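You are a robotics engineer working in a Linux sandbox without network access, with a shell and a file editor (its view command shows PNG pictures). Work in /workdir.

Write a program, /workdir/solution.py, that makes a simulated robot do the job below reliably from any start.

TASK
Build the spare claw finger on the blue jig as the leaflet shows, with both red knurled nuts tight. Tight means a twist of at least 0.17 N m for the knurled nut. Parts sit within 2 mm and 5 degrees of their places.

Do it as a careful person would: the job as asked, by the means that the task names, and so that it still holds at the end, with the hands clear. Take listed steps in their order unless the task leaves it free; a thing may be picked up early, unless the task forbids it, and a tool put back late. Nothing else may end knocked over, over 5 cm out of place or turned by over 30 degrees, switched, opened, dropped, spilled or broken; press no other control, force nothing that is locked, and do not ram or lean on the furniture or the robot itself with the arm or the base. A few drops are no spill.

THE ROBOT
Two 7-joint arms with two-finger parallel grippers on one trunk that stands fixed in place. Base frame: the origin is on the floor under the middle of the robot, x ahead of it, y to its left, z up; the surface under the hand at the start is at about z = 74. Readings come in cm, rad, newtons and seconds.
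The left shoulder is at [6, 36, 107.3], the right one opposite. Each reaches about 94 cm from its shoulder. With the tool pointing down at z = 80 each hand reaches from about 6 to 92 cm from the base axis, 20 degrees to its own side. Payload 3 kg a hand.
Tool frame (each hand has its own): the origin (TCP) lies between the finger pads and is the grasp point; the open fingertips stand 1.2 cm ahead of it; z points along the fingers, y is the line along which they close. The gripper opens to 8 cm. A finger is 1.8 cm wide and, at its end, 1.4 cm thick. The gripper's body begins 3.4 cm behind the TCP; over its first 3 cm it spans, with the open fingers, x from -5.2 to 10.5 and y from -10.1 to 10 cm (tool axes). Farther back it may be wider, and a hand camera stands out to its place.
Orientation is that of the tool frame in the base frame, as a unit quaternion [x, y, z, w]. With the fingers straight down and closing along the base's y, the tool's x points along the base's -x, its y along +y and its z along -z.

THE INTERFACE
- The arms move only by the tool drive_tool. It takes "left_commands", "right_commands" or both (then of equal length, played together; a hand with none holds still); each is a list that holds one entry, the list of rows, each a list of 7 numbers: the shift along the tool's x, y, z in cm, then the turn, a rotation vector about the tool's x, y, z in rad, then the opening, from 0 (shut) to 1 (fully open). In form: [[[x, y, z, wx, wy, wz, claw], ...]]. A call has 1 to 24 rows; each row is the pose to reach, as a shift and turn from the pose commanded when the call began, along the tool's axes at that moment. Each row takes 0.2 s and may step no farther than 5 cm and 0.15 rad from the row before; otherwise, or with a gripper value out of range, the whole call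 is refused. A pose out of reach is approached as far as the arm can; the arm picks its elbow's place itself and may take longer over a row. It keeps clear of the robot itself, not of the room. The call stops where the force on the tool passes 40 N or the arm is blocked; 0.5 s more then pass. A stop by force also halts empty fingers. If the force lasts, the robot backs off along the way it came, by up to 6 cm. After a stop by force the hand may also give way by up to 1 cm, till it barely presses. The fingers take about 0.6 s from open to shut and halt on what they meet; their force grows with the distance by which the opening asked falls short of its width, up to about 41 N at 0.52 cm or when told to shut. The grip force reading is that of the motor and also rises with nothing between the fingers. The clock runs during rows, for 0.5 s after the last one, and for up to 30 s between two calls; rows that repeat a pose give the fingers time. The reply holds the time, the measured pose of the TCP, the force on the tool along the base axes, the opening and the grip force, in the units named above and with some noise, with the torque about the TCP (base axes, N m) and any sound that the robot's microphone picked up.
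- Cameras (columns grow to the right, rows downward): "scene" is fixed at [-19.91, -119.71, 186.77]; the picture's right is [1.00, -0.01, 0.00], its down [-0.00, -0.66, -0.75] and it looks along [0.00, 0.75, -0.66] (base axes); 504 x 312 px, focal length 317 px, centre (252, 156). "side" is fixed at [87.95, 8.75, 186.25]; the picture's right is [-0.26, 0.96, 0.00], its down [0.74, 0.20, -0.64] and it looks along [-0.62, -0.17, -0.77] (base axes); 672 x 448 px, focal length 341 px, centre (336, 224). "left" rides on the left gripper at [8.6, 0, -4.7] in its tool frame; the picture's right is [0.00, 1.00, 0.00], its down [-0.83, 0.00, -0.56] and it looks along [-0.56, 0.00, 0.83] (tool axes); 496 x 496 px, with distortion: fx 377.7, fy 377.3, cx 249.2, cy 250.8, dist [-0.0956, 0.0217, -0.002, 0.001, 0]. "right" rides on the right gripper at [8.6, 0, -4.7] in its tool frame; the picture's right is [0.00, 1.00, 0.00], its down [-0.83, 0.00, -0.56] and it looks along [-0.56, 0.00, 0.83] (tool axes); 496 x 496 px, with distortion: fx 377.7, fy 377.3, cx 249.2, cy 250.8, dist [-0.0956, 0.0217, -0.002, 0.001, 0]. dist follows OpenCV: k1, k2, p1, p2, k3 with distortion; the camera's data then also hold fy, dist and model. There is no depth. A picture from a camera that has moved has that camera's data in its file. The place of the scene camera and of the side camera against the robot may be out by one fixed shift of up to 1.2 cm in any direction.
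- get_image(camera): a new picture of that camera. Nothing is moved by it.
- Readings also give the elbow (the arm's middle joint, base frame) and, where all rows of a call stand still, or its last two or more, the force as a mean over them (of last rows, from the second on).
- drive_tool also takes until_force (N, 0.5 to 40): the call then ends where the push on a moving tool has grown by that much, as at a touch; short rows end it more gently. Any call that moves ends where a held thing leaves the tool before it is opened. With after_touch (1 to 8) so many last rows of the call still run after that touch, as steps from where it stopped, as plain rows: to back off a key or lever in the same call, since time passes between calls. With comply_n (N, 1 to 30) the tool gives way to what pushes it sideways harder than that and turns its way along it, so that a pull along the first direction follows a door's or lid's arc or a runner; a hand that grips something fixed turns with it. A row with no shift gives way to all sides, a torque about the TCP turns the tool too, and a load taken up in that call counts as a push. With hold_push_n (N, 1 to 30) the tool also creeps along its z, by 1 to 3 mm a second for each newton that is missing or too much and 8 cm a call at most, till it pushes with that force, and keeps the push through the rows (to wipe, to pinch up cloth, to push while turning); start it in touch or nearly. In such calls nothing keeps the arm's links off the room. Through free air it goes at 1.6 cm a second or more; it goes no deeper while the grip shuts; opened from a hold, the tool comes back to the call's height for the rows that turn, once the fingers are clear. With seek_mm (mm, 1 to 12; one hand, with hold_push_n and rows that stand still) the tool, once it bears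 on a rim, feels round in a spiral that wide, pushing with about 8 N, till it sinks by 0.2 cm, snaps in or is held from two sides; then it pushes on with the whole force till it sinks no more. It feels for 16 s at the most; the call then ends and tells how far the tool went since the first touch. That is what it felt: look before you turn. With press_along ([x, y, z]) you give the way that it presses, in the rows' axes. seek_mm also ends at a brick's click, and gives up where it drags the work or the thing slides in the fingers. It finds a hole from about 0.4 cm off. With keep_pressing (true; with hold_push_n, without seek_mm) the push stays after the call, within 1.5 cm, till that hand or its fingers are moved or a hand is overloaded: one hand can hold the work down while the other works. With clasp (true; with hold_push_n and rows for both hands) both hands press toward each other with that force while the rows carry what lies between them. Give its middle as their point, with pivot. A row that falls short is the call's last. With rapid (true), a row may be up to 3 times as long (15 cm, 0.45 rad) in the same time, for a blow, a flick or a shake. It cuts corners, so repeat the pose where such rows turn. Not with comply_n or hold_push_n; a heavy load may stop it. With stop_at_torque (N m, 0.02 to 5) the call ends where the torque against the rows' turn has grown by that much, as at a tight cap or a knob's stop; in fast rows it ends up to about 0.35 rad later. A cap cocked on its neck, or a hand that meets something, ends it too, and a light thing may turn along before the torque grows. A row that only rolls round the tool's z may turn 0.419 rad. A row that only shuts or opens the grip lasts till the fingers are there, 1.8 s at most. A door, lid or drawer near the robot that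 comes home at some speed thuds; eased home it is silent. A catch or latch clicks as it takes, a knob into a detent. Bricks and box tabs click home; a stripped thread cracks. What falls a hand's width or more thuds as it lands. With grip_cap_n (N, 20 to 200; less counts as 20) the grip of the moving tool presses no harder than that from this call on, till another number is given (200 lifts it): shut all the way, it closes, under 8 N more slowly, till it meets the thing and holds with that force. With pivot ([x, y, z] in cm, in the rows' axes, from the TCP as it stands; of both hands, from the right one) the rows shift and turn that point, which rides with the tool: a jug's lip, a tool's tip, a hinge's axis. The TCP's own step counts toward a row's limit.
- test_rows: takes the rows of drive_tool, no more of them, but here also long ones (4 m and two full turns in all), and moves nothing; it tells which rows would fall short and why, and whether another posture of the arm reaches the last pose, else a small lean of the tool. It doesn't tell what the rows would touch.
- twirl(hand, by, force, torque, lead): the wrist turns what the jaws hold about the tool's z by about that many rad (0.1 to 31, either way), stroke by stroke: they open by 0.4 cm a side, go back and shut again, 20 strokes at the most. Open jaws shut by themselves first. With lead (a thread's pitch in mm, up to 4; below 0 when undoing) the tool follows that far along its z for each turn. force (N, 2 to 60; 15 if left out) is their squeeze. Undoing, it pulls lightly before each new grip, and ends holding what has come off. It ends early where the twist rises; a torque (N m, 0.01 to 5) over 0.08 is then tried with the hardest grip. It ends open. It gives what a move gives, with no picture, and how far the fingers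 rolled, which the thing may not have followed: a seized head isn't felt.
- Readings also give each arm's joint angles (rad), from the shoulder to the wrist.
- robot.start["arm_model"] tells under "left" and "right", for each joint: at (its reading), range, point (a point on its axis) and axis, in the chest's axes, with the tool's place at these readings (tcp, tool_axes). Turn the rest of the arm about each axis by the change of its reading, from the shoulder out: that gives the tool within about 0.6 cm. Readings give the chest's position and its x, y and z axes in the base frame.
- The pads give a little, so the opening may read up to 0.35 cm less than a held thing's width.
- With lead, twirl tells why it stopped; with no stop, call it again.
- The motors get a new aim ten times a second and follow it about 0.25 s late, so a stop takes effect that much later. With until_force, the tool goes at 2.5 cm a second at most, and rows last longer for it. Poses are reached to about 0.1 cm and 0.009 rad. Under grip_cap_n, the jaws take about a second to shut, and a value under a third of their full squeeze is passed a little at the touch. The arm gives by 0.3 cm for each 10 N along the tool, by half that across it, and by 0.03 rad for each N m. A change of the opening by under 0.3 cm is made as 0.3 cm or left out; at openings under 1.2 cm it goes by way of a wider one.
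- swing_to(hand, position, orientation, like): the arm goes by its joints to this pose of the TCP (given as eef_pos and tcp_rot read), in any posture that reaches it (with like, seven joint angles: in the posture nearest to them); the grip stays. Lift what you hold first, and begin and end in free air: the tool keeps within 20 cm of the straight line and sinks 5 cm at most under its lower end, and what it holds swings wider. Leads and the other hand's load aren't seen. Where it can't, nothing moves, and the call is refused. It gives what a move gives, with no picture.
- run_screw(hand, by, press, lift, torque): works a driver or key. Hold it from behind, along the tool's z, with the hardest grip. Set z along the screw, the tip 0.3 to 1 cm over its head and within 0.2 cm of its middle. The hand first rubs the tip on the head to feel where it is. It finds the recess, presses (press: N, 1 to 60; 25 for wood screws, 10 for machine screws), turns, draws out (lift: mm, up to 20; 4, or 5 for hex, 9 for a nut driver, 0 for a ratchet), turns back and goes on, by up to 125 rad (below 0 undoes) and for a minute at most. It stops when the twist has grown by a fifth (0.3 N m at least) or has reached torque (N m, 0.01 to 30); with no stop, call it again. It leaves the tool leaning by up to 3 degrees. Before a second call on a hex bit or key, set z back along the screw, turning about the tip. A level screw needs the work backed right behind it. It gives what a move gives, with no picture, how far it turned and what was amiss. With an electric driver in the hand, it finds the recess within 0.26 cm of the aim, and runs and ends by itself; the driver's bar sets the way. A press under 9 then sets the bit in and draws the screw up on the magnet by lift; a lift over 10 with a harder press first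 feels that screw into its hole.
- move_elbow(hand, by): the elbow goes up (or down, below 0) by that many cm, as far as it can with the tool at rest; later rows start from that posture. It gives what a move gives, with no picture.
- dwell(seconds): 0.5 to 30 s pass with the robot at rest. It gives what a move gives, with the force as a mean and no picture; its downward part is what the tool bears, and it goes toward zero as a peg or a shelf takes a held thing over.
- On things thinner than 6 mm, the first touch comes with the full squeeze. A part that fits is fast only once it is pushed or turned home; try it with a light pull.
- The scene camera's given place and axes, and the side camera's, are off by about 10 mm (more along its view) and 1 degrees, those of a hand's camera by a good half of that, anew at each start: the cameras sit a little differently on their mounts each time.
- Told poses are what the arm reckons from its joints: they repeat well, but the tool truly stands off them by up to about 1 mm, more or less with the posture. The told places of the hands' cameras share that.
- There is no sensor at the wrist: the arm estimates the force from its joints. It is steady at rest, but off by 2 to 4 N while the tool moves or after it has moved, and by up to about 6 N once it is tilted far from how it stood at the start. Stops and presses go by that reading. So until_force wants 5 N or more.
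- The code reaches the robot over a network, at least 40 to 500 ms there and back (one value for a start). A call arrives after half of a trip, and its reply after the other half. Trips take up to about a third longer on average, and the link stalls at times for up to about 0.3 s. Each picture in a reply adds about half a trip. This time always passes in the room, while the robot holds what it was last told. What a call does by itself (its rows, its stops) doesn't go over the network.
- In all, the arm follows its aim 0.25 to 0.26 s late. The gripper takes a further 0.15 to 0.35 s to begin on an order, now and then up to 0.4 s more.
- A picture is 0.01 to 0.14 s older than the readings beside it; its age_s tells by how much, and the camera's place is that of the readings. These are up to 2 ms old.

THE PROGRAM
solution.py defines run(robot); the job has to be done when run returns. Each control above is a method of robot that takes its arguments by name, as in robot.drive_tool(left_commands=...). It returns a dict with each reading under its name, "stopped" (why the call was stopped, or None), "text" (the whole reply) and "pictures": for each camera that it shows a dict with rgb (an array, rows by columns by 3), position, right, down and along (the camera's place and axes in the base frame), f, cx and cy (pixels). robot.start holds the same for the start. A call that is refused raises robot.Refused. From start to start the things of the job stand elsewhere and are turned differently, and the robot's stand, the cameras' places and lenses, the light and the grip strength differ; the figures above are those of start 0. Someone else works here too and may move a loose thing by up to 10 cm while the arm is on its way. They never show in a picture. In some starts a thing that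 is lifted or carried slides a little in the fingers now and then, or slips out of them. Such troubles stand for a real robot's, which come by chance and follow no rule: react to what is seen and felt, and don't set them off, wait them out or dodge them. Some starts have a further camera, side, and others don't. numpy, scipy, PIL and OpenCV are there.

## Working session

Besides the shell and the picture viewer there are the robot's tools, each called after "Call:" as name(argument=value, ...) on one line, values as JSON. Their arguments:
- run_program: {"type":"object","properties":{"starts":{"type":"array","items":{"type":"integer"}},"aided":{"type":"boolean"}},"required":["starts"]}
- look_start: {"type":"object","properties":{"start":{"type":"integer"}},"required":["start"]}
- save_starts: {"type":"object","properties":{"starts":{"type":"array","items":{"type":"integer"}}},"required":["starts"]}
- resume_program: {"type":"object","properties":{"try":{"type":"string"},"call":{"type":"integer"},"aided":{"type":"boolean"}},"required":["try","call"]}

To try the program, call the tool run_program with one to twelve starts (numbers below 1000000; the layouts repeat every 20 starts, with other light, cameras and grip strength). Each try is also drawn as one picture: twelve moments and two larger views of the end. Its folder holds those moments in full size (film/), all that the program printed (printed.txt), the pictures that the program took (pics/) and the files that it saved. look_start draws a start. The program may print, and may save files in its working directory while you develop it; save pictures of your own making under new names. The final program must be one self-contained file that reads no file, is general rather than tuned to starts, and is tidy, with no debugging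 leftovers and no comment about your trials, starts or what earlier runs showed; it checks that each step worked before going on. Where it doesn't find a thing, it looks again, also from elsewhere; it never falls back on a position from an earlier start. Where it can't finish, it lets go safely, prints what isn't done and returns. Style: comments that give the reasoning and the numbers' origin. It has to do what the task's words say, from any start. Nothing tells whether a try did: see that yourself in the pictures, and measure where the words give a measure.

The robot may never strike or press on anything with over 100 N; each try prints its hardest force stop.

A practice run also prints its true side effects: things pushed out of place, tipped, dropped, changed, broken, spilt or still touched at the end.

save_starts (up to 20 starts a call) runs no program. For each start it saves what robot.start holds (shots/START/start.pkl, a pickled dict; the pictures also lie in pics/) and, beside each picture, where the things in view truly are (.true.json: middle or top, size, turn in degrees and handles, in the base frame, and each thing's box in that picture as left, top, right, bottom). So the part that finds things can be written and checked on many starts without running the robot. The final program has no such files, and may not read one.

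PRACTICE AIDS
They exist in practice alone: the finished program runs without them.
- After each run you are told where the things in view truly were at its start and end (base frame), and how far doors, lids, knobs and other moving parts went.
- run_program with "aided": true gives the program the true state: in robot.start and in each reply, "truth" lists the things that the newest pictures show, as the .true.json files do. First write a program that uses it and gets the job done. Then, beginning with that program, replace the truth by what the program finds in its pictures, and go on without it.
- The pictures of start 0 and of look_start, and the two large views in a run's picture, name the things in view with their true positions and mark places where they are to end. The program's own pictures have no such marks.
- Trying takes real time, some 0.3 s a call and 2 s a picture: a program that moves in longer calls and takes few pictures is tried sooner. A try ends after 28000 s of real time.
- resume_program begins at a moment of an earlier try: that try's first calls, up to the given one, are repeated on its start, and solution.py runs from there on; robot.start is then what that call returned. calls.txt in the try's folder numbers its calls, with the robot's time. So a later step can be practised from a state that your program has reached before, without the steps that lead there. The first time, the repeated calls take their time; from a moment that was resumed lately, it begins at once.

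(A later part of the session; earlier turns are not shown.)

```bash
cd /workdir; cat src/d_jig.py src/e_parts.py
```

```text
# ---------------------------------------------------------------------------
# Flat things: a search over the whole plane, then a fit to their edges
# ---------------------------------------------------------------------------
def summed(views, name, grid):
    """A map's sum over the views at these points, and the number of views that show each."""
    total, count = 0, 0
    for view in views:
        pixels = view.project(grid)
        seen = sample(view["clear"], pixels, 0) * (local(view.pose, grid)[..., 2] > 1)
        total, count = total + seen * sample(view[name], pixels), count + seen
    return total, count


def from_above(views, name, middle, half, z, cell):
    """The mean of a map over the views, on a level square at height z; rows run along x."""
    ticks = np.arange(-half, half + cell / 2, cell)
    grid = lifted(np.stack(np.meshgrid(ticks, ticks, indexing="ij"), -1) + middle[:2], z)
    total, count = summed(views, name, grid)
    return (np.zeros(grid.shape[:2]) + total / (count + 1e-3)).astype(np.float32), grid


def match(plan, grid, layers, yaws, count=1):
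    """The best level poses of a pattern of (polygon, value) layers in a plan.

    Returns (score, pose) pairs; the score is 1 where the plan equals the pattern.
    """
    cell = grid[1, 0, 0] - grid[0, 0, 0]
    half = int(max(np.linalg.norm(polygon, axis=1).max() for polygon, _ in layers) / cell) + 2
    scores = []
    for yaw in yaws:
        pattern = np.zeros((2 * half + 1,) * 2, np.float32)
        for polygon, value in layers:
            corners = (polygon @ yawed(yaw)[:2, :2].T / cell + half)[:, ::-1]
            cv2.fillPoly(pattern, [(corners * 16).round().astype(np.int32)], value, shift=4)
        scores.append(cv2.filter2D(plan, -1, pattern / (pattern ** 2).sum(), borderType=cv2.BORDER_CONSTANT))
    scores, found = np.array(scores), []
    for _ in range(count):
        k, i, j = np.unravel_index(scores.argmax(), scores.shape)
        found.append((float(scores[k, i, j]), (grid[i, j].copy(), yawed(yaws[k]))))
        scores[:, np.linalg.norm(grid - grid[i, j], axis=-1) < 3.5] = -1
    return found


def find_jig(view, middle, half, yaws):
    """The jig's rough pose from one picture, or None."""
    plan, grid = from_above([view], "jig", middle, half, TABLE + JIG_TOP, 0.4)
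    score, (at, axes) = match(plan, grid, [(JIG_BLUE, 1), (JIG_YELLOW, -1)], yaws)[0]
    return (at - UP * JIG_TOP, axes) if score > 0.5 else None


def jig_edges(view, jig, reach, covered=False):
    """The jig's edges in a picture: (points in the jig's frame, pixels, normals in the picture).

    Of the blue slab only the upper edges that face away are sharp outlines.
    `covered` leaves out the yellow outline, for when a plate lies over it.
    """
    eye = local(jig, view.pose[0])
    points, normals = rim(JIG_BLUE, JIG_TOP - 0.06)
    away = ((eye - points) * normals).sum(1) < -0.5
    outlines = [("blue", points[away], normals[away])]
    if not covered:
        points, normals = rim(JIG_YELLOW, JIG_TOP + 0.06)
        free = np.ones(len(points), bool)
        for height in np.linspace(0, POST_TOP - JIG_TOP, 5):
            passing = points + (eye - points) * height / (eye[2] - JIG_TOP)
            for post in (*SOCKETS, ROLLER_POST, BUSHING_POST):
                free &= np.linalg.norm(passing[:, :2] - post, axis=1) > 1.2
        outlines.append(("yellow", points[free], normals[free]))
    found = []
    for name, points, normals in outlines:
        ok, pixels, across = trace(view, name, placed(jig, points), normals @ jig[1].T, reach, 8)
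        found.append((points[ok], pixels[ok], across[ok]))
    return [np.concatenate(column) for column in zip(*found)]


def edge_gaps(view, camera, thing, edges):
    points, pixels, across = edges
    return ((view.project(placed(thing, points), camera) - pixels) * across).sum(1)


def solve(gaps, spread, scales, start=0):
    """The step that closes the gaps best, each of its numbers held to its expected spread.

    One Gauss-Newton round is made for each of `scales`; gaps far above it barely count.
    """
    spread = np.asarray(spread, float)
    x, one = start / spread, np.eye(len(spread))
    for scale in scales:
        gap = gaps(x * spread)
        slope = np.stack([(gaps((x + 0.004 * e) * spread) - gap) / 0.004 for e in one])
        weighted = slope / (scale ** 2 + gap ** 2)
        x -= np.linalg.solve(weighted @ slope.T + one, weighted @ gap + x)
    return x * spread


def calibrate(views, jig):
    """The true mount of a hand camera and the jig's pose, from pictures of the jig.

    Each picture is first fitted alone. The mount and the jig then have to
    explain all fits, each up to the arm's own error of 0.5 mm and 1.5 mrad.
    """
    fits = []
    for view in views:
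        seen = find_jig(view, jig[0], 14, [turn_vector(jig[1])[2] + d for d in (-0.04, 0, 0.04)])
        if seen is None:
            continue
        for reach in (14, 8, 4, 2):
            edges = jig_edges(view, seen, reach)
            seen = nudged(seen, solve(lambda x: edge_gaps(view, view.pose, nudged(seen, x), edges),
                                      [1, 1, 1, 0.02, 0.02, 0.02], [reach / 2, reach / 6]))
        if np.sum(abs(edge_gaps(view, view.pose, seen, edges)) < 0.7) > 80:
            fits.append((view, seen, edges))
    if len(fits) < 3:
        return None

    def gaps(x):
        thing = nudged(jig, x[6:12])
        return np.concatenate([edge_gaps(view, nudged(nudged(view.told, x[:6]), own), thing, edges)
                               for (view, _, edges), own in zip(fits, x[12:].reshape(-1, 6))])

    spread = np.r_[0.5, 0.5, 0.8, [0.006] * 3, 2, 2, 0.03, 0.0005, 0.0005, 0.05,
                   ([0.02] * 3 + [0.0007] * 3) * len(fits)]
    x = solve(gaps, spread, [20, 5, 1, 0.4, 0.4])
    return x[:6], nudged(jig, x[6:12])


def track_jig(views, jig, covered):
    """The jig's pose after it may have slid a little on the table, or None if its edges are not near."""
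    for reach in (12, 5, 2):
        edges = [jig_edges(view, jig, reach, covered) for view in views]

        def gaps(x):
            return np.concatenate([edge_gaps(view, view.pose, nudged(jig, x), found)
                                   for view, found in zip(views, edges)])

        step = solve(gaps, [0.2, 0.2, 1e-4, 1e-5, 1e-5, 0.01], [reach / 2, reach / 5])
        met, jig = np.sum(abs(gaps(step)) < 1), nudged(jig, step)
    return jig if met > 25 else None


def fit_edges(views, name, outline, pose, spread, reaches, swell=0.0):
    """(share of the visible outline that is met, pose) of a flat thing with this rim.

    `swell` is how many pixels too large the map shows it.
    """
    points, normals = outline
    for reach in reaches:
        edges = []
        for view in views:
            ok, pixels, across = trace(view, name, placed(pose, points), normals @ pose[1].T, reach, 12)
            edges.append((points[ok], pixels[ok] - swell * across[ok], across[ok]))

        def gaps(x):
            return np.concatenate([edge_gaps(view, view.pose, nudged(pose, x), found)
                                   for view, found in zip(views, edges)])

        step = solve(gaps, spread, [reach / 2, reach / 5])
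        met, pose = np.sum(abs(gaps(step)) < 1), nudged(pose, step)
    return met / (sum(sample(view["clear"], view.project(placed(pose, points)), 0).sum() for view in views) + 10), pose


def fit_board(views, pose, reaches):
    """The edges of the pale blocks are the board's sharpest."""
    outline = [np.concatenate(column) for column in zip(*(rim(block, BLOCK_TOP) for block in BLOCKS))]
    return fit_edges(views, "light", outline, pose, [0.5, 0.5, 1e-4, 1e-5, 1e-5, 0.05], reaches)


def find_board(views, middle):
    """The pose of the small parts' board, or None."""
    plan, grid = from_above(views, "brown", middle, 26, TABLE + BLOCK_TOP, 0.4)
    layers = [(BOARD * 1.17, -1), (BOARD, 1)] + [(block, -1) for block in BLOCKS]
    _, (at, axes) = match(plan, grid, layers, np.radians(np.arange(0, 360, 3)))[0]
    share, pose = fit_board(views, (at - UP * BLOCK_TOP, axes), (8, 4, 2))
    return pose if share > 0.35 else None


def fit_plate(views, pose, spread=(1, 1, 1, 0.05, 0.05, 0.1), reaches=(12, 6, 3, 2)):
    return fit_edges(views, "plate", rim(PLATE, -0.06), pose, spread, reaches, 0.9)


def levelled(views, pose):
    """A plate that leans by under 3 degrees lies level."""
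    if pose[1][2, 2] < np.cos(np.radians(3)):
        return pose
    level = pose[0], yawed(np.arctan2(pose[1][1, 0], pose[1][0, 0]))
    return fit_plate(views, level, (1, 1, 1, 1e-5, 1e-5, 0.1), (4, 2))[1]


def find_plates(views, middle, half):
    """The poses of the plates near `middle`: on their rails, on a board or on the table."""
    found = []
    for z in (TABLE + 2.5, TABLE + 1):
        plan, grid = from_above(views, "plate", middle, half, z, 0.3)
        # What is grey all round the outline, such as the leaflet, scores nothing.
        layers = [(box(-4.5, 3.5, -10, 11), -0.4), (PLATE, 1)]
        for score, pose in match(plan, grid, layers, np.radians(np.arange(0, 360, 4)), 3):
            if score > 15:
                share, pose = fit_plate(views, pose)
                if share > 0.45 and all(np.linalg.norm(pose[0] - other[0]) > 1 for other in found):
                    found.append(pose)
    return found


# ---------------------------------------------------------------------------
# Small parts: stacks of cylinders, fitted to their outlines in several pictures
# ---------------------------------------------------------------------------
# Each piece is (from, to, radius) along the part's z, which points up once it is built in.
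PIECES = {
    "bolt": [(-1.6, 1.95, 0.3), (-2.0, -1.6, 0.577)],
    "spacer": [(-1.0, 1.0, 0.61)],
    "roller": [(-1.0, 1.0, 1.1), (-1.35, 1.35, 0.3)],
    "bushing": [(-1.0, 1.0, 0.8), (-1.35, 1.35, 0.5)],
    "nut": [(-0.22, 0.73, 1.12), (-0.73, -0.22, 0.66)],
}
ANGLES = np.arange(24) * np.pi / 12
CIRCLE = np.stack([np.cos(ANGLES), np.sin(ANGLES)], 1)
HEXAGON = CIRCLE * (np.cos(np.pi / 6) / np.cos(ANGLES % (np.pi / 3) - np.pi / 6))[:, None]


def hull_points(low, high, radius, section=CIRCLE):
    return np.concatenate([lifted(section * radius, low), lifted(section * radius, high)])


def part_hulls(kind):
    return [hull_points(*piece, HEXAGON if kind == "bolt" and i else CIRCLE)
            for i, piece in enumerate(PIECES[kind])]


def coloured_hulls(kind):
    """The convex pieces that show the part's colour, then the spots on its two ends that do not."""
    hulls = part_hulls(kind)
    if kind == "roller":
        return np.array([hulls[0], hull_points(-1.35, -1.0, 0.27), hull_points(1.0, 1.35, 0.27)]), 1
    if kind == "bolt":
        # The sides of its head mirror the table, which makes it look 1 mm higher than it is.
        return np.array(hulls) + 0.1 * UP, 2
    if kind in ("nut", "bushing"):
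        end = max(piece[1] for piece in PIECES[kind])
        return np.array(hulls + [hull_points(z, z, 0.3) for z in (-end, end)]), 2
    return np.array(hulls), len(hulls)


class Patch:
    """The pixels round a part in one picture, to be compared with the outline of a pose."""

    def __init__(self, view, kind, centre, reach, scene, samples=26):
        self.view, (self.hulls, self.solid) = view, coloured_hulls(kind)
        scale = view.focal[0] / max(local(view.pose, centre)[2], 3)
        self.step = max(1.0, reach * scale / samples)
        ticks = np.arange(-reach * scale, reach * scale, self.step)
        offsets = np.stack(np.meshgrid(ticks, ticks), -1).reshape(-1, 2)
        pixels = view.project(centre) + offsets[np.linalg.norm(offsets, axis=1) < reach * scale]
        pixels = pixels[(sample(view["clear"], pixels, 0) > 0.99) & ~np.isnan(sample(view[kind], pixels))]
        if scene and len(pixels):
            pixels = pixels[(sample(view[kind], pixels) > 0.5) | ~scene.hides(view, pixels, centre)]
        self.seen = sample(view[kind], pixels)
        self.extent = (pixels @ CIRCLE.T).T.astype(np.float32)
        self.scale = scale
        # Metal mirrors the wood in places, so colour that is missing inside its outline counts less.
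        self.shown = {"bolt": 0.45, "bushing": 0.7}.get(kind, 1)

    def distance(self, pose):
        """How far, in pixels, each pixel lies outside the coloured part at this pose."""
        support = (self.view.project(placed(pose, self.hulls)) @ CIRCLE.T).max(1).astype(np.float32)
        outside = (self.extent - support[:self.solid, :, None]).max(1).min(0)
        if len(support) > self.solid:
            facing = local(pose, self.view.pose[0])[2]
            if abs(facing) > 1.5:
                spot = support[self.solid + int(facing > 0)]
                outside = np.maximum(outside, -(self.extent - spot[:, None]).max(0))
        return outside

    def drawn(self, pose, blur=0, swell=0):
        soft = max(blur * self.scale, 0.7 * self.step, 0.8)
        return 0.5 - 0.5 * np.tanh((self.distance(pose) - np.tanh(swell)) / soft)

    def gaps(self, pose, blur, swell):
        gaps = self.drawn(pose, blur, swell) - self.seen
        return np.where(gaps > 0, self.shown * gaps, gaps)


def agreement(patches, pose, swell=0):
    """Overlap of drawn and seen outlines over their union, counted to 8 mm round the part."""
    both = either = 0
    for patch in patches:
        near = patch.distance(pose) < 0.8 * patch.scale
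        drawn, seen = patch.drawn(pose, 0, swell)[near], patch.seen[near]
        both, either = both + np.minimum(drawn, seen).sum(), either + np.maximum(drawn, seen).sum()
    return float(both / (either + 20))


def shifted(pose, step, frame):
    """The pose after a shift and a turn that are given in the axes `frame`."""
    return pose[0] + frame @ step[:3], turn(frame @ step[3:6]) @ pose[1]


def fit_outline(patches, pose, spread, blurs, frame=np.eye(3)):
    """(agreement, pose) for the pose near the given one that suits the patches best.

    Coarse blurs come first. A blurred camera swells or shrinks all outlines by
    up to a pixel; that is fitted too, or it would be taken for a tilt.
    """
    x, spread = np.zeros(7), np.r_[spread, 0.1]
    for blur in blurs:
        def gaps(x):
            moved = shifted(pose, x, frame)
            return np.concatenate([patch.gaps(moved, blur, x[6]) for patch in patches])

        x = solve(gaps, spread, [0.8], x)
    return agreement(patches, shifted(pose, x, frame), x[6]), shifted(pose, x, frame)


def pointing(axis):
    """A rotation whose z is the axis: the shortest swing from straight up."""
    swing = np.cross(UP, axis)
    size = np.linalg.norm(swing)
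    return turn((swing / size if size > 1e-6 else np.array([1.0, 0, 0])) * np.arctan2(size, axis[2]))


def first_axes(kind):
    """Directions to start a fit from. Only bolts and nuts have two different ends."""
    leaning = [np.r_[np.sin(0.8) * d, np.cos(0.8)] for d in CIRCLE[::6]]
    lying = [np.r_[d, 0] for d in CIRCLE[::3]]
    if kind == "bolt":
        return [UP] + lying
    return [UP] + leaning + (lying[::2] + [-UP] if kind == "nut" else lying[:4])


def fit_part(kind, views, centre, scene):
    """(score, pose) of the part near `centre`: the agreement, less where it could not rest so."""
    corners = np.concatenate(part_hulls(kind))
    size = np.linalg.norm(corners, axis=1).max()

    def ranked(patches, poses, blurs):
        fits = [fit_outline(patches, pose, [0.7, 0.7, 0.7, 0.4, 0.4, 0.4], blurs) for pose in poses]
        return sorted(((score * scene.bears(placed(pose, corners)), pose) for score, pose in fits),
                      key=lambda found: -found[0])

    rough = ranked([Patch(view, kind, centre, size + 1.3, scene, 14) for view in views],
                   [(centre, pointing(axis)) for axis in first_axes(kind)], [0.25, 0.15, 0.08, 0.05])
    if rough[0][0] < 0.2:
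        return rough[0]
    return ranked([Patch(view, kind, rough[0][1][0], size + 0.9, scene) for view in views],
                  [pose for _, pose in rough[:3]], [0.05, 0, 0, 0])[0]


def refine_part(kind, views, centre, scene):
    """As fit_part, for close views. What leans by under 10 degrees stands upright, since it would not stay so."""
    score, pose = fit_part(kind, views, centre, scene)
    if pose[1][2, 2] > np.cos(np.radians(10)):
        patches = [Patch(view, kind, pose[0], 2.6, scene, 45) for view in views]
        spins = (0, 0.35, 0.7) if kind == "bolt" else (0,)
        pose = max((fit_outline(patches, (pose[0], yawed(spin)), [0.3, 0.3, 0.3, 1e-4, 1e-4, 0.4], [0] * 5)
                    for spin in spins), key=lambda found: found[0])[1]
        afloat = pose[0][2] + min(piece[0] for piece in PIECES[kind]) - scene.at(pose[0])
        if abs(afloat) < 0.2:
            pose = pose[0] - UP * afloat, pose[1]
    return score, pose
```

```bash
cd /workdir; cat src/f_scene.py src/g_arm.py src/h_grip.py
```

```text
# ---------------------------------------------------------------------------
# The table as a map of heights
# ---------------------------------------------------------------------------
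class Scene:
    """How high things stand on the table, in cells of 1 mm."""
    CELL, CORNER, SHAPE = 0.1, np.array([20, -60]), (750, 1300)

    def __init__(self, jig, board=None, clutter=None):
        self.height = np.full(self.SHAPE, TABLE, np.float32)
        if clutter is not None:
            self.height += clutter
        self.add(placed(jig, lifted(JIG_BLUE, JIG_TOP + 0.06)))
        for post, radius in zip((*SOCKETS, ROLLER_POST, BUSHING_POST), (1.0, 1.0, 0.8, 0.8)):
            self.add(placed(jig, lifted(post + radius * CIRCLE, POST_TOP)))
        if board is not None:
            self.add(placed(board, lifted(BOARD, BOARD_TOP)))
            for block in BLOCKS:
                self.add(placed(board, lifted(block, BLOCK_TOP)))
            for peg in PEGS:
                self.add(placed(board, lifted(peg + 0.3 * CIRCLE, PEG_TOP)))

    def add(self, points, convex=True):
        """Raise the map under these points, to the highest of them."""
        cells = ((points[:, :2] - self.CORNER) / self.CELL)[:, ::-1].round().astype(np.int32)
        under = np.zeros(self.height.shape, np.uint8)
        cv2.fillPoly(under, [cv2.convexHull(cells) if convex else cells], 1)
        np.maximum(self.height, points[:, 2].max(), out=self.height, where=under > 0)
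        self.grown = {}

    def at(self, points, margin=0.0):
        """The greatest height within `margin` of each point; the least, for a margin below 0."""
        if margin not in self.grown:
            size = 2 * round(abs(margin) / self.CELL) + 1
            disc = cv2.getStructuringElement(cv2.MORPH_ELLIPSE if size < 20 else cv2.MORPH_RECT, (size, size))
            self.grown[margin] = (cv2.dilate if margin > 0 else cv2.erode)(self.height, disc)
        cells = np.clip(((points[..., :2] - self.CORNER) / self.CELL + 0.5).astype(int), 0,
                        np.array(self.height.shape) - 1)
        return self.grown[margin][cells[..., 0], cells[..., 1]]

    def room(self, points, margin):
        """How far the points could sink before one comes within `margin` of something's side or top."""
        return (points[..., 2] - self.at(points, margin)).min(-1)

    def open(self, points):
        """Whether these points are at least 1 cm from the clutter's foot; only the clutter is 9 cm high."""
        return self.at(points, 4.2) < TABLE + 9

    def bears(self, corners):
        """1 if a part with these corners rests on something, less if it is sunk in it or afloat, 0 at the clutter."""
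        misfit = max(-self.room(corners, -0.3), self.room(corners, 0.3), 0.2) - 0.2
        return float(self.open(corners.mean(0))) / (1 + (misfit / 0.7) ** 2)

    def hides(self, view, pixels, centre):
        """Which of these pixels show something that stands before a part at `centre`."""
        hidden, eye, rays = np.zeros(len(pixels), bool), view.pose[0], view.rays(pixels)
        for z in self.at(centre) + np.arange(0.2, 2.6, 0.35):
            points = eye + rays * ((z - eye[2]) / np.minimum(rays[:, 2:], -0.02))
            hidden |= (self.at(points) > z) & ((points - centre)[:, :2] @ (eye - centre)[:2] > 0)
        return hidden


class Clutter:
    """What stands behind the work, such as the leaflet.

    That is whatever is over 4 cm wide and is not wood in any picture. Only its
    foot is seen for sure, so it is taken to rise steeply from there.
    """

    def __init__(self):
        ticks = [corner + np.arange(0, size * Scene.CELL, 0.5) for corner, size in zip(Scene.CORNER, Scene.SHAPE)]
        self.grid = lifted(np.stack(np.meshgrid(*ticks, indexing="ij"), -1), TABLE)
        self.foreign, self.seen, self.heights = 0, 1e-3, None

    def note(self, views, jig):
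        foreign, seen = summed(views, "foreign", self.grid)
        self.foreign, self.seen = self.foreign + foreign, self.seen + seen
        behind = (self.grid[..., 0] > jig[0][0] + 7) & (abs(self.grid[..., 1] - jig[0][1]) < 45)
        foot = cv2.morphologyEx(np.uint8((self.foreign / self.seen > 0.8) & behind), cv2.MORPH_CLOSE, np.ones((3, 3)))
        foot = cv2.morphologyEx(foot, cv2.MORPH_OPEN, cv2.getStructuringElement(cv2.MORPH_ELLIPSE, (9, 9)))
        # Behind its foot it hides the table, so it may go on there.
        foot = cv2.dilate(np.maximum.accumulate(foot, 0), np.ones((3, 3)))
        rise = np.minimum(foot * 1.0 + 1.5 * cv2.distanceTransform(foot, cv2.DIST_L2, 3), 30)
        self.heights = cv2.resize(rise.astype(np.float32), Scene.SHAPE[::-1])


def likely_places(views, kind, middle, half, scene):
    """Places, best first, at which all pictures show a small spot of the part's colour."""
    ticks = np.arange(-half, half, 0.35)
    grid = np.stack(np.meshgrid(ticks + middle[0], ticks + middle[1], np.arange(0.5, 2.4, 0.6),
                                indexing="ij"), -1).reshape(len(ticks), -1, 3)
    grid[..., 2] += scene.at(grid)
    total, count = 0, 0
    for view in views:
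        scale = view.focal[0] / np.linalg.norm(view.on_plane([view.centre], TABLE)[0] - view.pose[0])
        colour = np.nan_to_num(view[kind]) * view["clear"]
        spots = cv2.GaussianBlur(colour, (0, 0), 0.5 * scale) - 1.5 * cv2.GaussianBlur(colour, (0, 0), 1.8 * scale)
        pixels = view.project(grid)
        seen = sample(view["clear"], pixels, 0)
        total, count = total + seen * np.sqrt(np.clip(sample(spots, pixels), 0, 0.3)), count + seen
    score = total / (count + 0.5) * (count > 1.5) * scene.open(grid)
    strong = score > 0.14
    grid, score = grid[strong], score[strong]
    while len(score) and score.max() > 0:
        best = grid[score.argmax()]
        yield best
        score[np.linalg.norm((grid - best) * (1, 1, 0.3), axis=1) < 1.6] = 0


# The least agreement that counts as a find. Steel mirrors the wood, so a bolt shows only in part.
ENOUGH = {"nut": 0.6, "roller": 0.6, "bushing": 0.55, "spacer": 0.55, "bolt": 0.4}


def find_parts(views, wanted, middle, half, scene, known=()):
    """Up to wanted[kind] loose parts of each kind, as (kind, pose), none of them where a `known` one is.

    The clearest colours come first, since a roller may also pass for a bushing.
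    """
    parts = list(known)

    def free(centre):
        return all(np.linalg.norm(centre - pose[0]) > 1.1 for _, pose in parts)

    for kind in filter(wanted.get, ENOUGH):
        places, fits = filter(free, likely_places(views, kind, middle, half, scene)), []
        for _, centre in zip(range(2 * wanted[kind] + 6), places):
            if all(np.linalg.norm(centre - pose[0]) > 1.8 or score < ENOUGH[kind] for score, pose in fits):
                fits.append(fit_part(kind, views, centre, scene))
            if sum(score > ENOUGH[kind] + 0.2 for score, _ in fits) >= wanted[kind]:
                break
        most = len(parts) + wanted[kind]
        for score, pose in sorted(fits, key=lambda found: -found[0]):
            if score > ENOUGH[kind] and free(pose[0]) and len(parts) < most:
                parts.append((kind, pose))
    return parts[len(known):]


# ---------------------------------------------------------------------------
# The arms
# ---------------------------------------------------------------------------
CRUISE = TABLE + 7.6  # on its way nothing of a hand is lower: a nut on a bolt's tip stands 7.3 high
TOUCH = 6  # N; the force estimate is off by up to 4 N


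class Setback(Exception):
    """Something did not go as planned; the step is to be tried again."""


def lattice(xs, ys, zs):
    return np.stack(np.meshgrid(xs, ys, zs), -1).reshape(-1, 3)


# Points on the gripper's body, the box behind it, the camera's stalk and the wrist, 3 mm too big.
BODY = np.concatenate([
    lattice(np.linspace(-2.3, 2.3, 7), np.linspace(-10.4, 10.4, 28), [-3.2]),
    lattice([-3, 3], np.linspace(-10.4, 10.4, 12), [-6, -9]),
    lattice(np.linspace(-5.5, -2.9, 4), np.linspace(-1.9, 1.9, 6), [-4.4]),
    lattice([-5.5], np.linspace(-1.9, 1.9, 6), np.linspace(-5, -9, 6)),
    lattice(np.linspace(3, 9.6, 10), np.linspace(-2.5, 2.5, 8), [-3.2]),
    lattice([10.8], np.linspace(-2.5, 2.5, 8), [-5, -7, -9]),
    *(lifted(CIRCLE[::2] * radius, z) for radius, z in ((5.5, -11), (6, -15), (9, -21), (9, -28)))])


def hand_points(opening, width=None):
    """Points on the hand, in the tool frame; with `width`, on all that the fingers pass in shutting to it."""
    inner = (opening if width is None else width) / 2
    levels = ((1.2, 0.55, 1.4), (0.85, 0.9, 1.4), (0.3, 0.9, 1.5), (-0.3, 0.9, 1.7),
              (-1.0, 1.0, 1.95), (-1.8, 1.05, 2.3), (-2.6, 1.05, 2.7))  # z, half width, thickness
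    return np.concatenate([BODY] + [
        lattice(np.linspace(-half, half, 5), side * np.linspace(inner, opening / 2 + thick, 6), [z])
        for side in (-1, 1) for z, half, thick in levels])


def upright_tool(yaw, pitch=0.0):
    """Fingers down, turned by yaw (0: the camera toward the robot), then pitched about the line of closing."""
    return yawed(yaw) @ DOWN @ turn([0, pitch, 0])


def backed(pose, by):
    return pose[0] - pose[1][:, 2] * by, pose[1]


def raised(pose, by):
    return pose[0] + UP * by, pose[1]


def wrapped(angle, period=2 * np.pi):
    return (angle + period / 2) % period - period / 2


class Arm:
    def __init__(self, robot, side):
        self.robot, self.side, self.sign = robot, side, 1 if side == "left" else -1
        self.shoulder = np.array([6, 36 * self.sign, 107.3])
        self.read(robot.start)
        self.opening = 8.0
        self.mount = np.zeros(6)  # how the camera sits off its told place
        self.bias = None  # how far off the other arm this one reckons places near the jig
        self.kind = self.held = self.held_width = None  # what it holds; that thing's pose in the tool frame and width
        self.refusals = 0  # how often it has tried to get rid of that thing after a setback

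    def read(self, reply):
        self.pose = (np.array(reply[self.side + "_eef_pos"], float),
                     Rotation.from_quat(reply[self.side + "_tcp_rot"]).as_matrix())
        self.width = reply[self.side + "_width"]
        self.force = np.array(reply[self.side + "_contact_force"], float)
        self.twist = reply[self.side + "_moment"][2]
        return reply

    def look(self):
        return View(self.robot.get_image(camera=self.side)["pictures"][self.side], self.mount, self.width)

    def drive(self, steps, **options):
        rows = [[*map(float, step), self.opening / 8] for step in steps]
        return self.read(self.robot.drive_tool(**{self.side + "_commands": [rows]}, **options))

    def set_fingers(self, opening, **options):
        self.opening = float(np.clip(opening, 0, 8))
        self.drive([np.zeros(6)], **options)

    def rest(self):
        """Readings as a mean over a second."""
        self.read(self.robot.dwell(seconds=1.0))

    def roll(self, by, stride, **options):
        """Turn about the tool's z. Returns how far it turned."""
        before, count = self.angles(self.pose)[5], int(abs(by) / stride) + 1
        self.drive([(0, 0, 0, 0, 0, by * i / count) for i in range(1, count + 1)], **options)
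        return before - self.angles(self.pose)[5]

    def let_go(self, by=1.0):
        self.set_fingers(self.width + by)
        self.kind = self.held = None

    def points(self):
        """Points on the hand and on what it holds, in the tool frame."""
        if self.kind is None:
            return hand_points(max(self.opening, self.width))
        return np.concatenate([hand_points(self.width), placed(self.held, corners_of(self.kind))])

    def middle_yaw(self, position):
        """The yaw at which the last joint is in the middle of its range of +-2.87 rad."""
        x, y, _ = position - self.shoulder
        return np.arctan2(y, x) - self.sign * np.pi / 4

    def angles(self, pose):
        """The pose as position, lean and yaw. Moving these evenly never winds the wrist past its end."""
        lean = pointing(-pose[1][:, 2])
        middle = self.middle_yaw(pose[0])
        yaw = middle + wrapped(turn_vector(lean.T @ pose[1] @ DOWN)[2] - middle)
        return np.r_[pose[0], turn_vector(lean)[:2], yaw]

    def allows(self, pose):
        """The wrist must not be wound up, and the elbow folds too far if the wrist is within 26 cm of the shoulder."""
        return (abs(self.angles(pose)[5] - self.middle_yaw(pose[0])) < 2.6
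                and np.linalg.norm((backed(pose, 21)[0] - self.shoulder)[:2]) > 26.5)

    def path(self, stops, stride=4.0):
        """Poses, one a row, from the present one through the stops. Corners are held for a row."""
        poses, here = [], self.angles(self.pose)
        for there in map(self.angles, stops):
            way = there - here
            count = int(max(np.linalg.norm(way[:3]) / stride, np.linalg.norm(way[3:]) / 0.115)) + 1
            poses += poses[-1:]
            poses += [(a[:3], turn([*a[3:5], 0]) @ upright_tool(a[5])) for a in np.linspace(here, there, count + 1)[1:]]
            here = there
        return poses

    def steps(self, poses):
        """The poses as shifts and turns from the present one; turns count on past half a circle."""
        steps = [np.zeros(6)]
        for position, axes in poses:
            short = turn_vector(self.pose[1].T @ axes)
            steps.append(np.r_[local(self.pose, position), min(
                short, short - 2 * np.pi * unit(short), key=lambda v: np.linalg.norm(v - steps[-1][3:]))])
        return steps[1:]

    def off(self, pose):
        return np.linalg.norm(pose[0] - self.pose[0]), np.linalg.norm(turn_vector(self.pose[1].T @ pose[1]))

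    def reaches(self, stops):
        steps = self.steps(self.path(stops))
        rows = [[*map(float, steps[i]), self.opening / 8] for i in np.linspace(0, len(steps) - 1, 20).astype(int)]
        try:
            return "would fall short" not in self.robot.test_rows(**{self.side + "_commands": [rows]})["text"]
        except self.robot.Refused:
            return False

    def follow(self, stops, stride=4.0, **options):
        """Go through the stops; False if the arm was stopped or fell short."""
        poses = self.path(stops, stride)
        for first in range(0, len(poses), 24):
            reply = self.drive(self.steps(poses[first:first + 24]), **options)
            distance, angle = self.off(poses[first:first + 24][-1])
            if "out of reach" in reply["text"]:
                # Later rows count from the aim that it has not reached, so that is taken back within reach.
                inward = unit((np.array([55, 0, 0]) - self.pose[0]) * (1, 1, 0))
                self.drive([np.r_[4.5 * inward @ self.pose[1], 0, 0, 0]])
                return False
            if reply["stopped"] or distance > 0.7 or angle > 0.03:
                return False
        return True

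    def go(self, *stops, stride=4.0):
        if not self.follow(stops, stride):
            raise Setback(f"the {self.side} hand did not get where it was sent")

    def settle(self, pose):
        """Go to a pose near by as exactly as the arm can: to about 0.6 mm and 7 mrad."""
        for _ in range(3):
            distance, angle = self.off(pose)
            if distance < 0.075 and angle < 0.008:
                break
            self.go(pose, stride=1.5)

    def feel(self, pose, stride=0.15):
        """Go slowly toward the pose and stop at a touch. Returns how far the tool is from it then."""
        self.follow([pose], stride, until_force=TOUCH)
        return self.off(pose)[0]

    def aloft(self, pose, floor=CRUISE):
        return raised(pose, max(0, floor - placed(pose, self.points())[:, 2].min()))

    def route(self, goal, scene, *further):
        """Stops that lead up, across and down to the goal, clear of all things and within reach, or None.

        The arm must also be able to go on from there through the poses `further`.
        """
        points, tests = self.points(), 0
        for extra, back in ((0, 0), (2.5, 0), (2.5, 6), (0, -5), (6, 12)):
            ends = [self.aloft(pose, CRUISE + extra) for pose in (self.pose, goal)]
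            # The clutter stands behind the work, so a detour leads toward the robot; one round the shoulder leads away.
            stops = ends[:1] + [(at - (back, 0, 0), axes) for at, axes in ends if back] + ends[1:]
            stops = [pose for pose in stops if max(self.off(pose)) > 0.02 or pose is stops[-1]]
            lift = len(self.path(ends[:1]))
            if self.allows(goal) and tests < 4 and (scene is None or all(
                    scene.room(placed(pose, points), 0.35) > 0.2 for pose in self.path(stops)[lift::2])):
                stops += [goal] * bool(goal[0][2] < stops[-1][0][2] - 0.02)
                if self.reaches(stops + list(further)):
                    return stops
                tests += 1
        return None

    def travel(self, goal, scene):
        stops = self.route(goal, scene)
        if stops is None:
            raise Setback(f"the {self.side} hand has no clear way")
        self.go(*stops)


def viewpoint(target, yaw, distance, pitch=0.0):
    """The tool pose from which the target is in the middle of the picture."""
    axes = upright_tool(yaw, pitch)
    return np.asarray(target) - axes @ (CAMERA_AT + CAMERA_AXES[:, 2] * distance), axes


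# ---------------------------------------------------------------------------
# Choosing a grip
# ---------------------------------------------------------------------------
# The line of closing always crosses the part's axis. A grip's pitch is the angle by which
# the part's top is turned from the palm toward the side without the camera.
WIDTH = {"bolt": 0.6, "spacer": 1.3, "roller": 2.2, "bushing": 1.6, "nut": 2.3, "plate": 1.9}
# How far a part may lean as it is let go and still come to stand, from its foot's size and its height.
MAY_LEAN = {"bolt": 8, "spacer": 15, "roller": 36, "bushing": 8, "nut": 30}
# What is done with the part next, and the cost of that.
BUILD, STAND, PASS, SHIFT = "build it in", "stand it up", "pass it over", "lay it in the open"
COST = {BUILD: 0, STAND: 3, PASS: 5, SHIFT: 10}
Grip = namedtuple("Grip", "tool width opening top then")


def corners_of(kind):
    if kind == "plate":
        return np.concatenate([lifted(PLATE, 0), rim(PLATE, -PLATE_THICK, 0.7)[0]])
    return np.concatenate(part_hulls(kind))


def pitch_of(held):
    """0 for a part that is held by its ends, so that the hand stays upright."""
    x, y, z = held[1][:, 2]
    return np.arctan2(-x, -z) if abs(y) < 0.7 else 0.0


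def holds(kind, standing):
    """Ways to hold a part: (pitch in degrees, the held point on its axis, that point's z in the tool, next, cost)."""
    lean = MAY_LEAN[kind]
    # From above, the fingertips have to end over the part's foot; a deeper grip is the firmer one.
    points = {"bolt": (1.05,), "nut": (0.35, 0.6, 0.85)}.get(kind, (0.15, 0.5, 0.9))
    for pitch in (0, 10, -10, 20, -20, 30, -30, 40, -40, 50, -50, -60, -70):
        # The hand can lean 22 degrees toward its camera and 40 away from it before it meets the table.
        if -40 - lean <= pitch <= 22 + lean:
            exact = kind in ("bolt", "nut")
            then = BUILD if (standing and pitch == 0 if exact else abs(pitch) <= 20) else STAND
            for rank, point in enumerate(points):
                yield pitch, point, 0.45, then, 0.8 * rank + abs(pitch) / 30
    for rank, z in enumerate((0.45, 0.6, 0.75, 0.9)):
        if kind == "nut":
            for pitch in (180, 165, 195, 150, 135, 120):
                yield pitch, 0.25, z, PASS, 0.5 * rank + abs(pitch - 180) / 60
        else:
            # From the side, the top has to stick out far enough for the other hand.
            for extra, point in enumerate((-0.7, -0.35) if kind == "bolt" else (-1.1,)):
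                for pitch in (90, 102):
                    yield pitch, point, z, PASS, 0.5 * rank + extra + (pitch - 90) / 20
        for point in {"bolt": (0, 0.7, 1.4, 2.0), "nut": (0.25,)}.get(kind, (0, 0.6, -0.6, 1.1)):
            for pitch in (90, -90, 65, -65, 115, -115):
                yield pitch, point, z, SHIFT, 0.5 * rank + abs(abs(pitch) - 90) / 30


def ways_to_grip(kind, pose):
    """All grips, whatever is in their way, as (cost, tool pose, width, the part's top, what is done next)."""
    centre, axis = pose[0], pose[1][:, 2]
    for top in (axis,) if kind in ("bolt", "nut") else (axis, -axis):
        frames = [pointing(top) @ yawed(np.arctan2(top[1], top[0]) + roll) for roll in ANGLES]
        for pitch, point, z, then, cost in holds(kind, axis[2] > 0.999):
            held_so = upright_tool(0, -np.radians(pitch))
            for axes in (frame @ held_so for frame in frames):
                yield COST[then] + cost, (centre + top * point - axes[:, 2] * z, axes), WIDTH[kind], top, then
    # What lies along an edge or in a groove can be lifted out by its ends, with the pads off its axis if need be.
    length = np.ptp(corners_of(kind)[:, 2])
    for side, roll in product((1, -1), ANGLES):
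        axes = pointing(side * axis) @ yawed(roll) @ turn([np.pi / 2, 0, 0])
        for x, z in product((0, -0.6, 0.6), (0.45, 0.75, 1.0)):
            yield COST[SHIFT] + abs(x) + 4 * z, (centre - axes @ (x, 0, z), axes), length, axis, SHIFT


def grips(arm, kind, pose, scene):
    """The grips that keep clear of everything, best first."""
    found, clouds = [], {}
    for cost, tool, width, top, then in ways_to_grip(kind, pose):
        axes = tool[1]
        if axes[2, 2] > -0.7:
            continue
        # Leaning costs, sideways most; so does a long turn of the wrist to the yaw of building in.
        cost += 2 * (1 + axes[2, 2]) + 3 * abs(axes[2, 1]) + 0.15 * (1 - axes[0, 0])
        for gap, narrow in ((1.3, 0), (0.9, 0.5), (0.6, 1.5)):
            if (width, gap) not in clouds:
                clouds[width, gap] = hand_points(width + gap, width)
            points = placed(tool, clouds[width, gap])
            for margin, tight in ((0.6, 0), (0.35, 0.7), (0.2, 2), (0.1, 5)):
                room = scene.room(points, margin)
                if room > 0.07:
                    found.append((cost + narrow + tight + 3 * max(0, 0.25 - room), clouds[width, gap],
                                  Grip(tool, width, width + gap, top, then)))
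                    break
    for _, cloud, grip in sorted(found, key=lambda entry: entry[0]):
        if arm.allows(grip.tool) and all(scene.room(placed(backed(grip.tool, by), cloud), 0.2) > 0.1 for by in (1, 2.2, 3.5)):
            yield grip


def tool_for(held, centre, yaw, lean=0.0):
    """The tool pose that puts the held part's middle at `centre`, upright but for `lean`."""
    pitch = pitch_of(held)
    axes = upright_tool(yaw, -pitch + np.sign(pitch) * lean)
    return centre - axes @ held[0], axes
```

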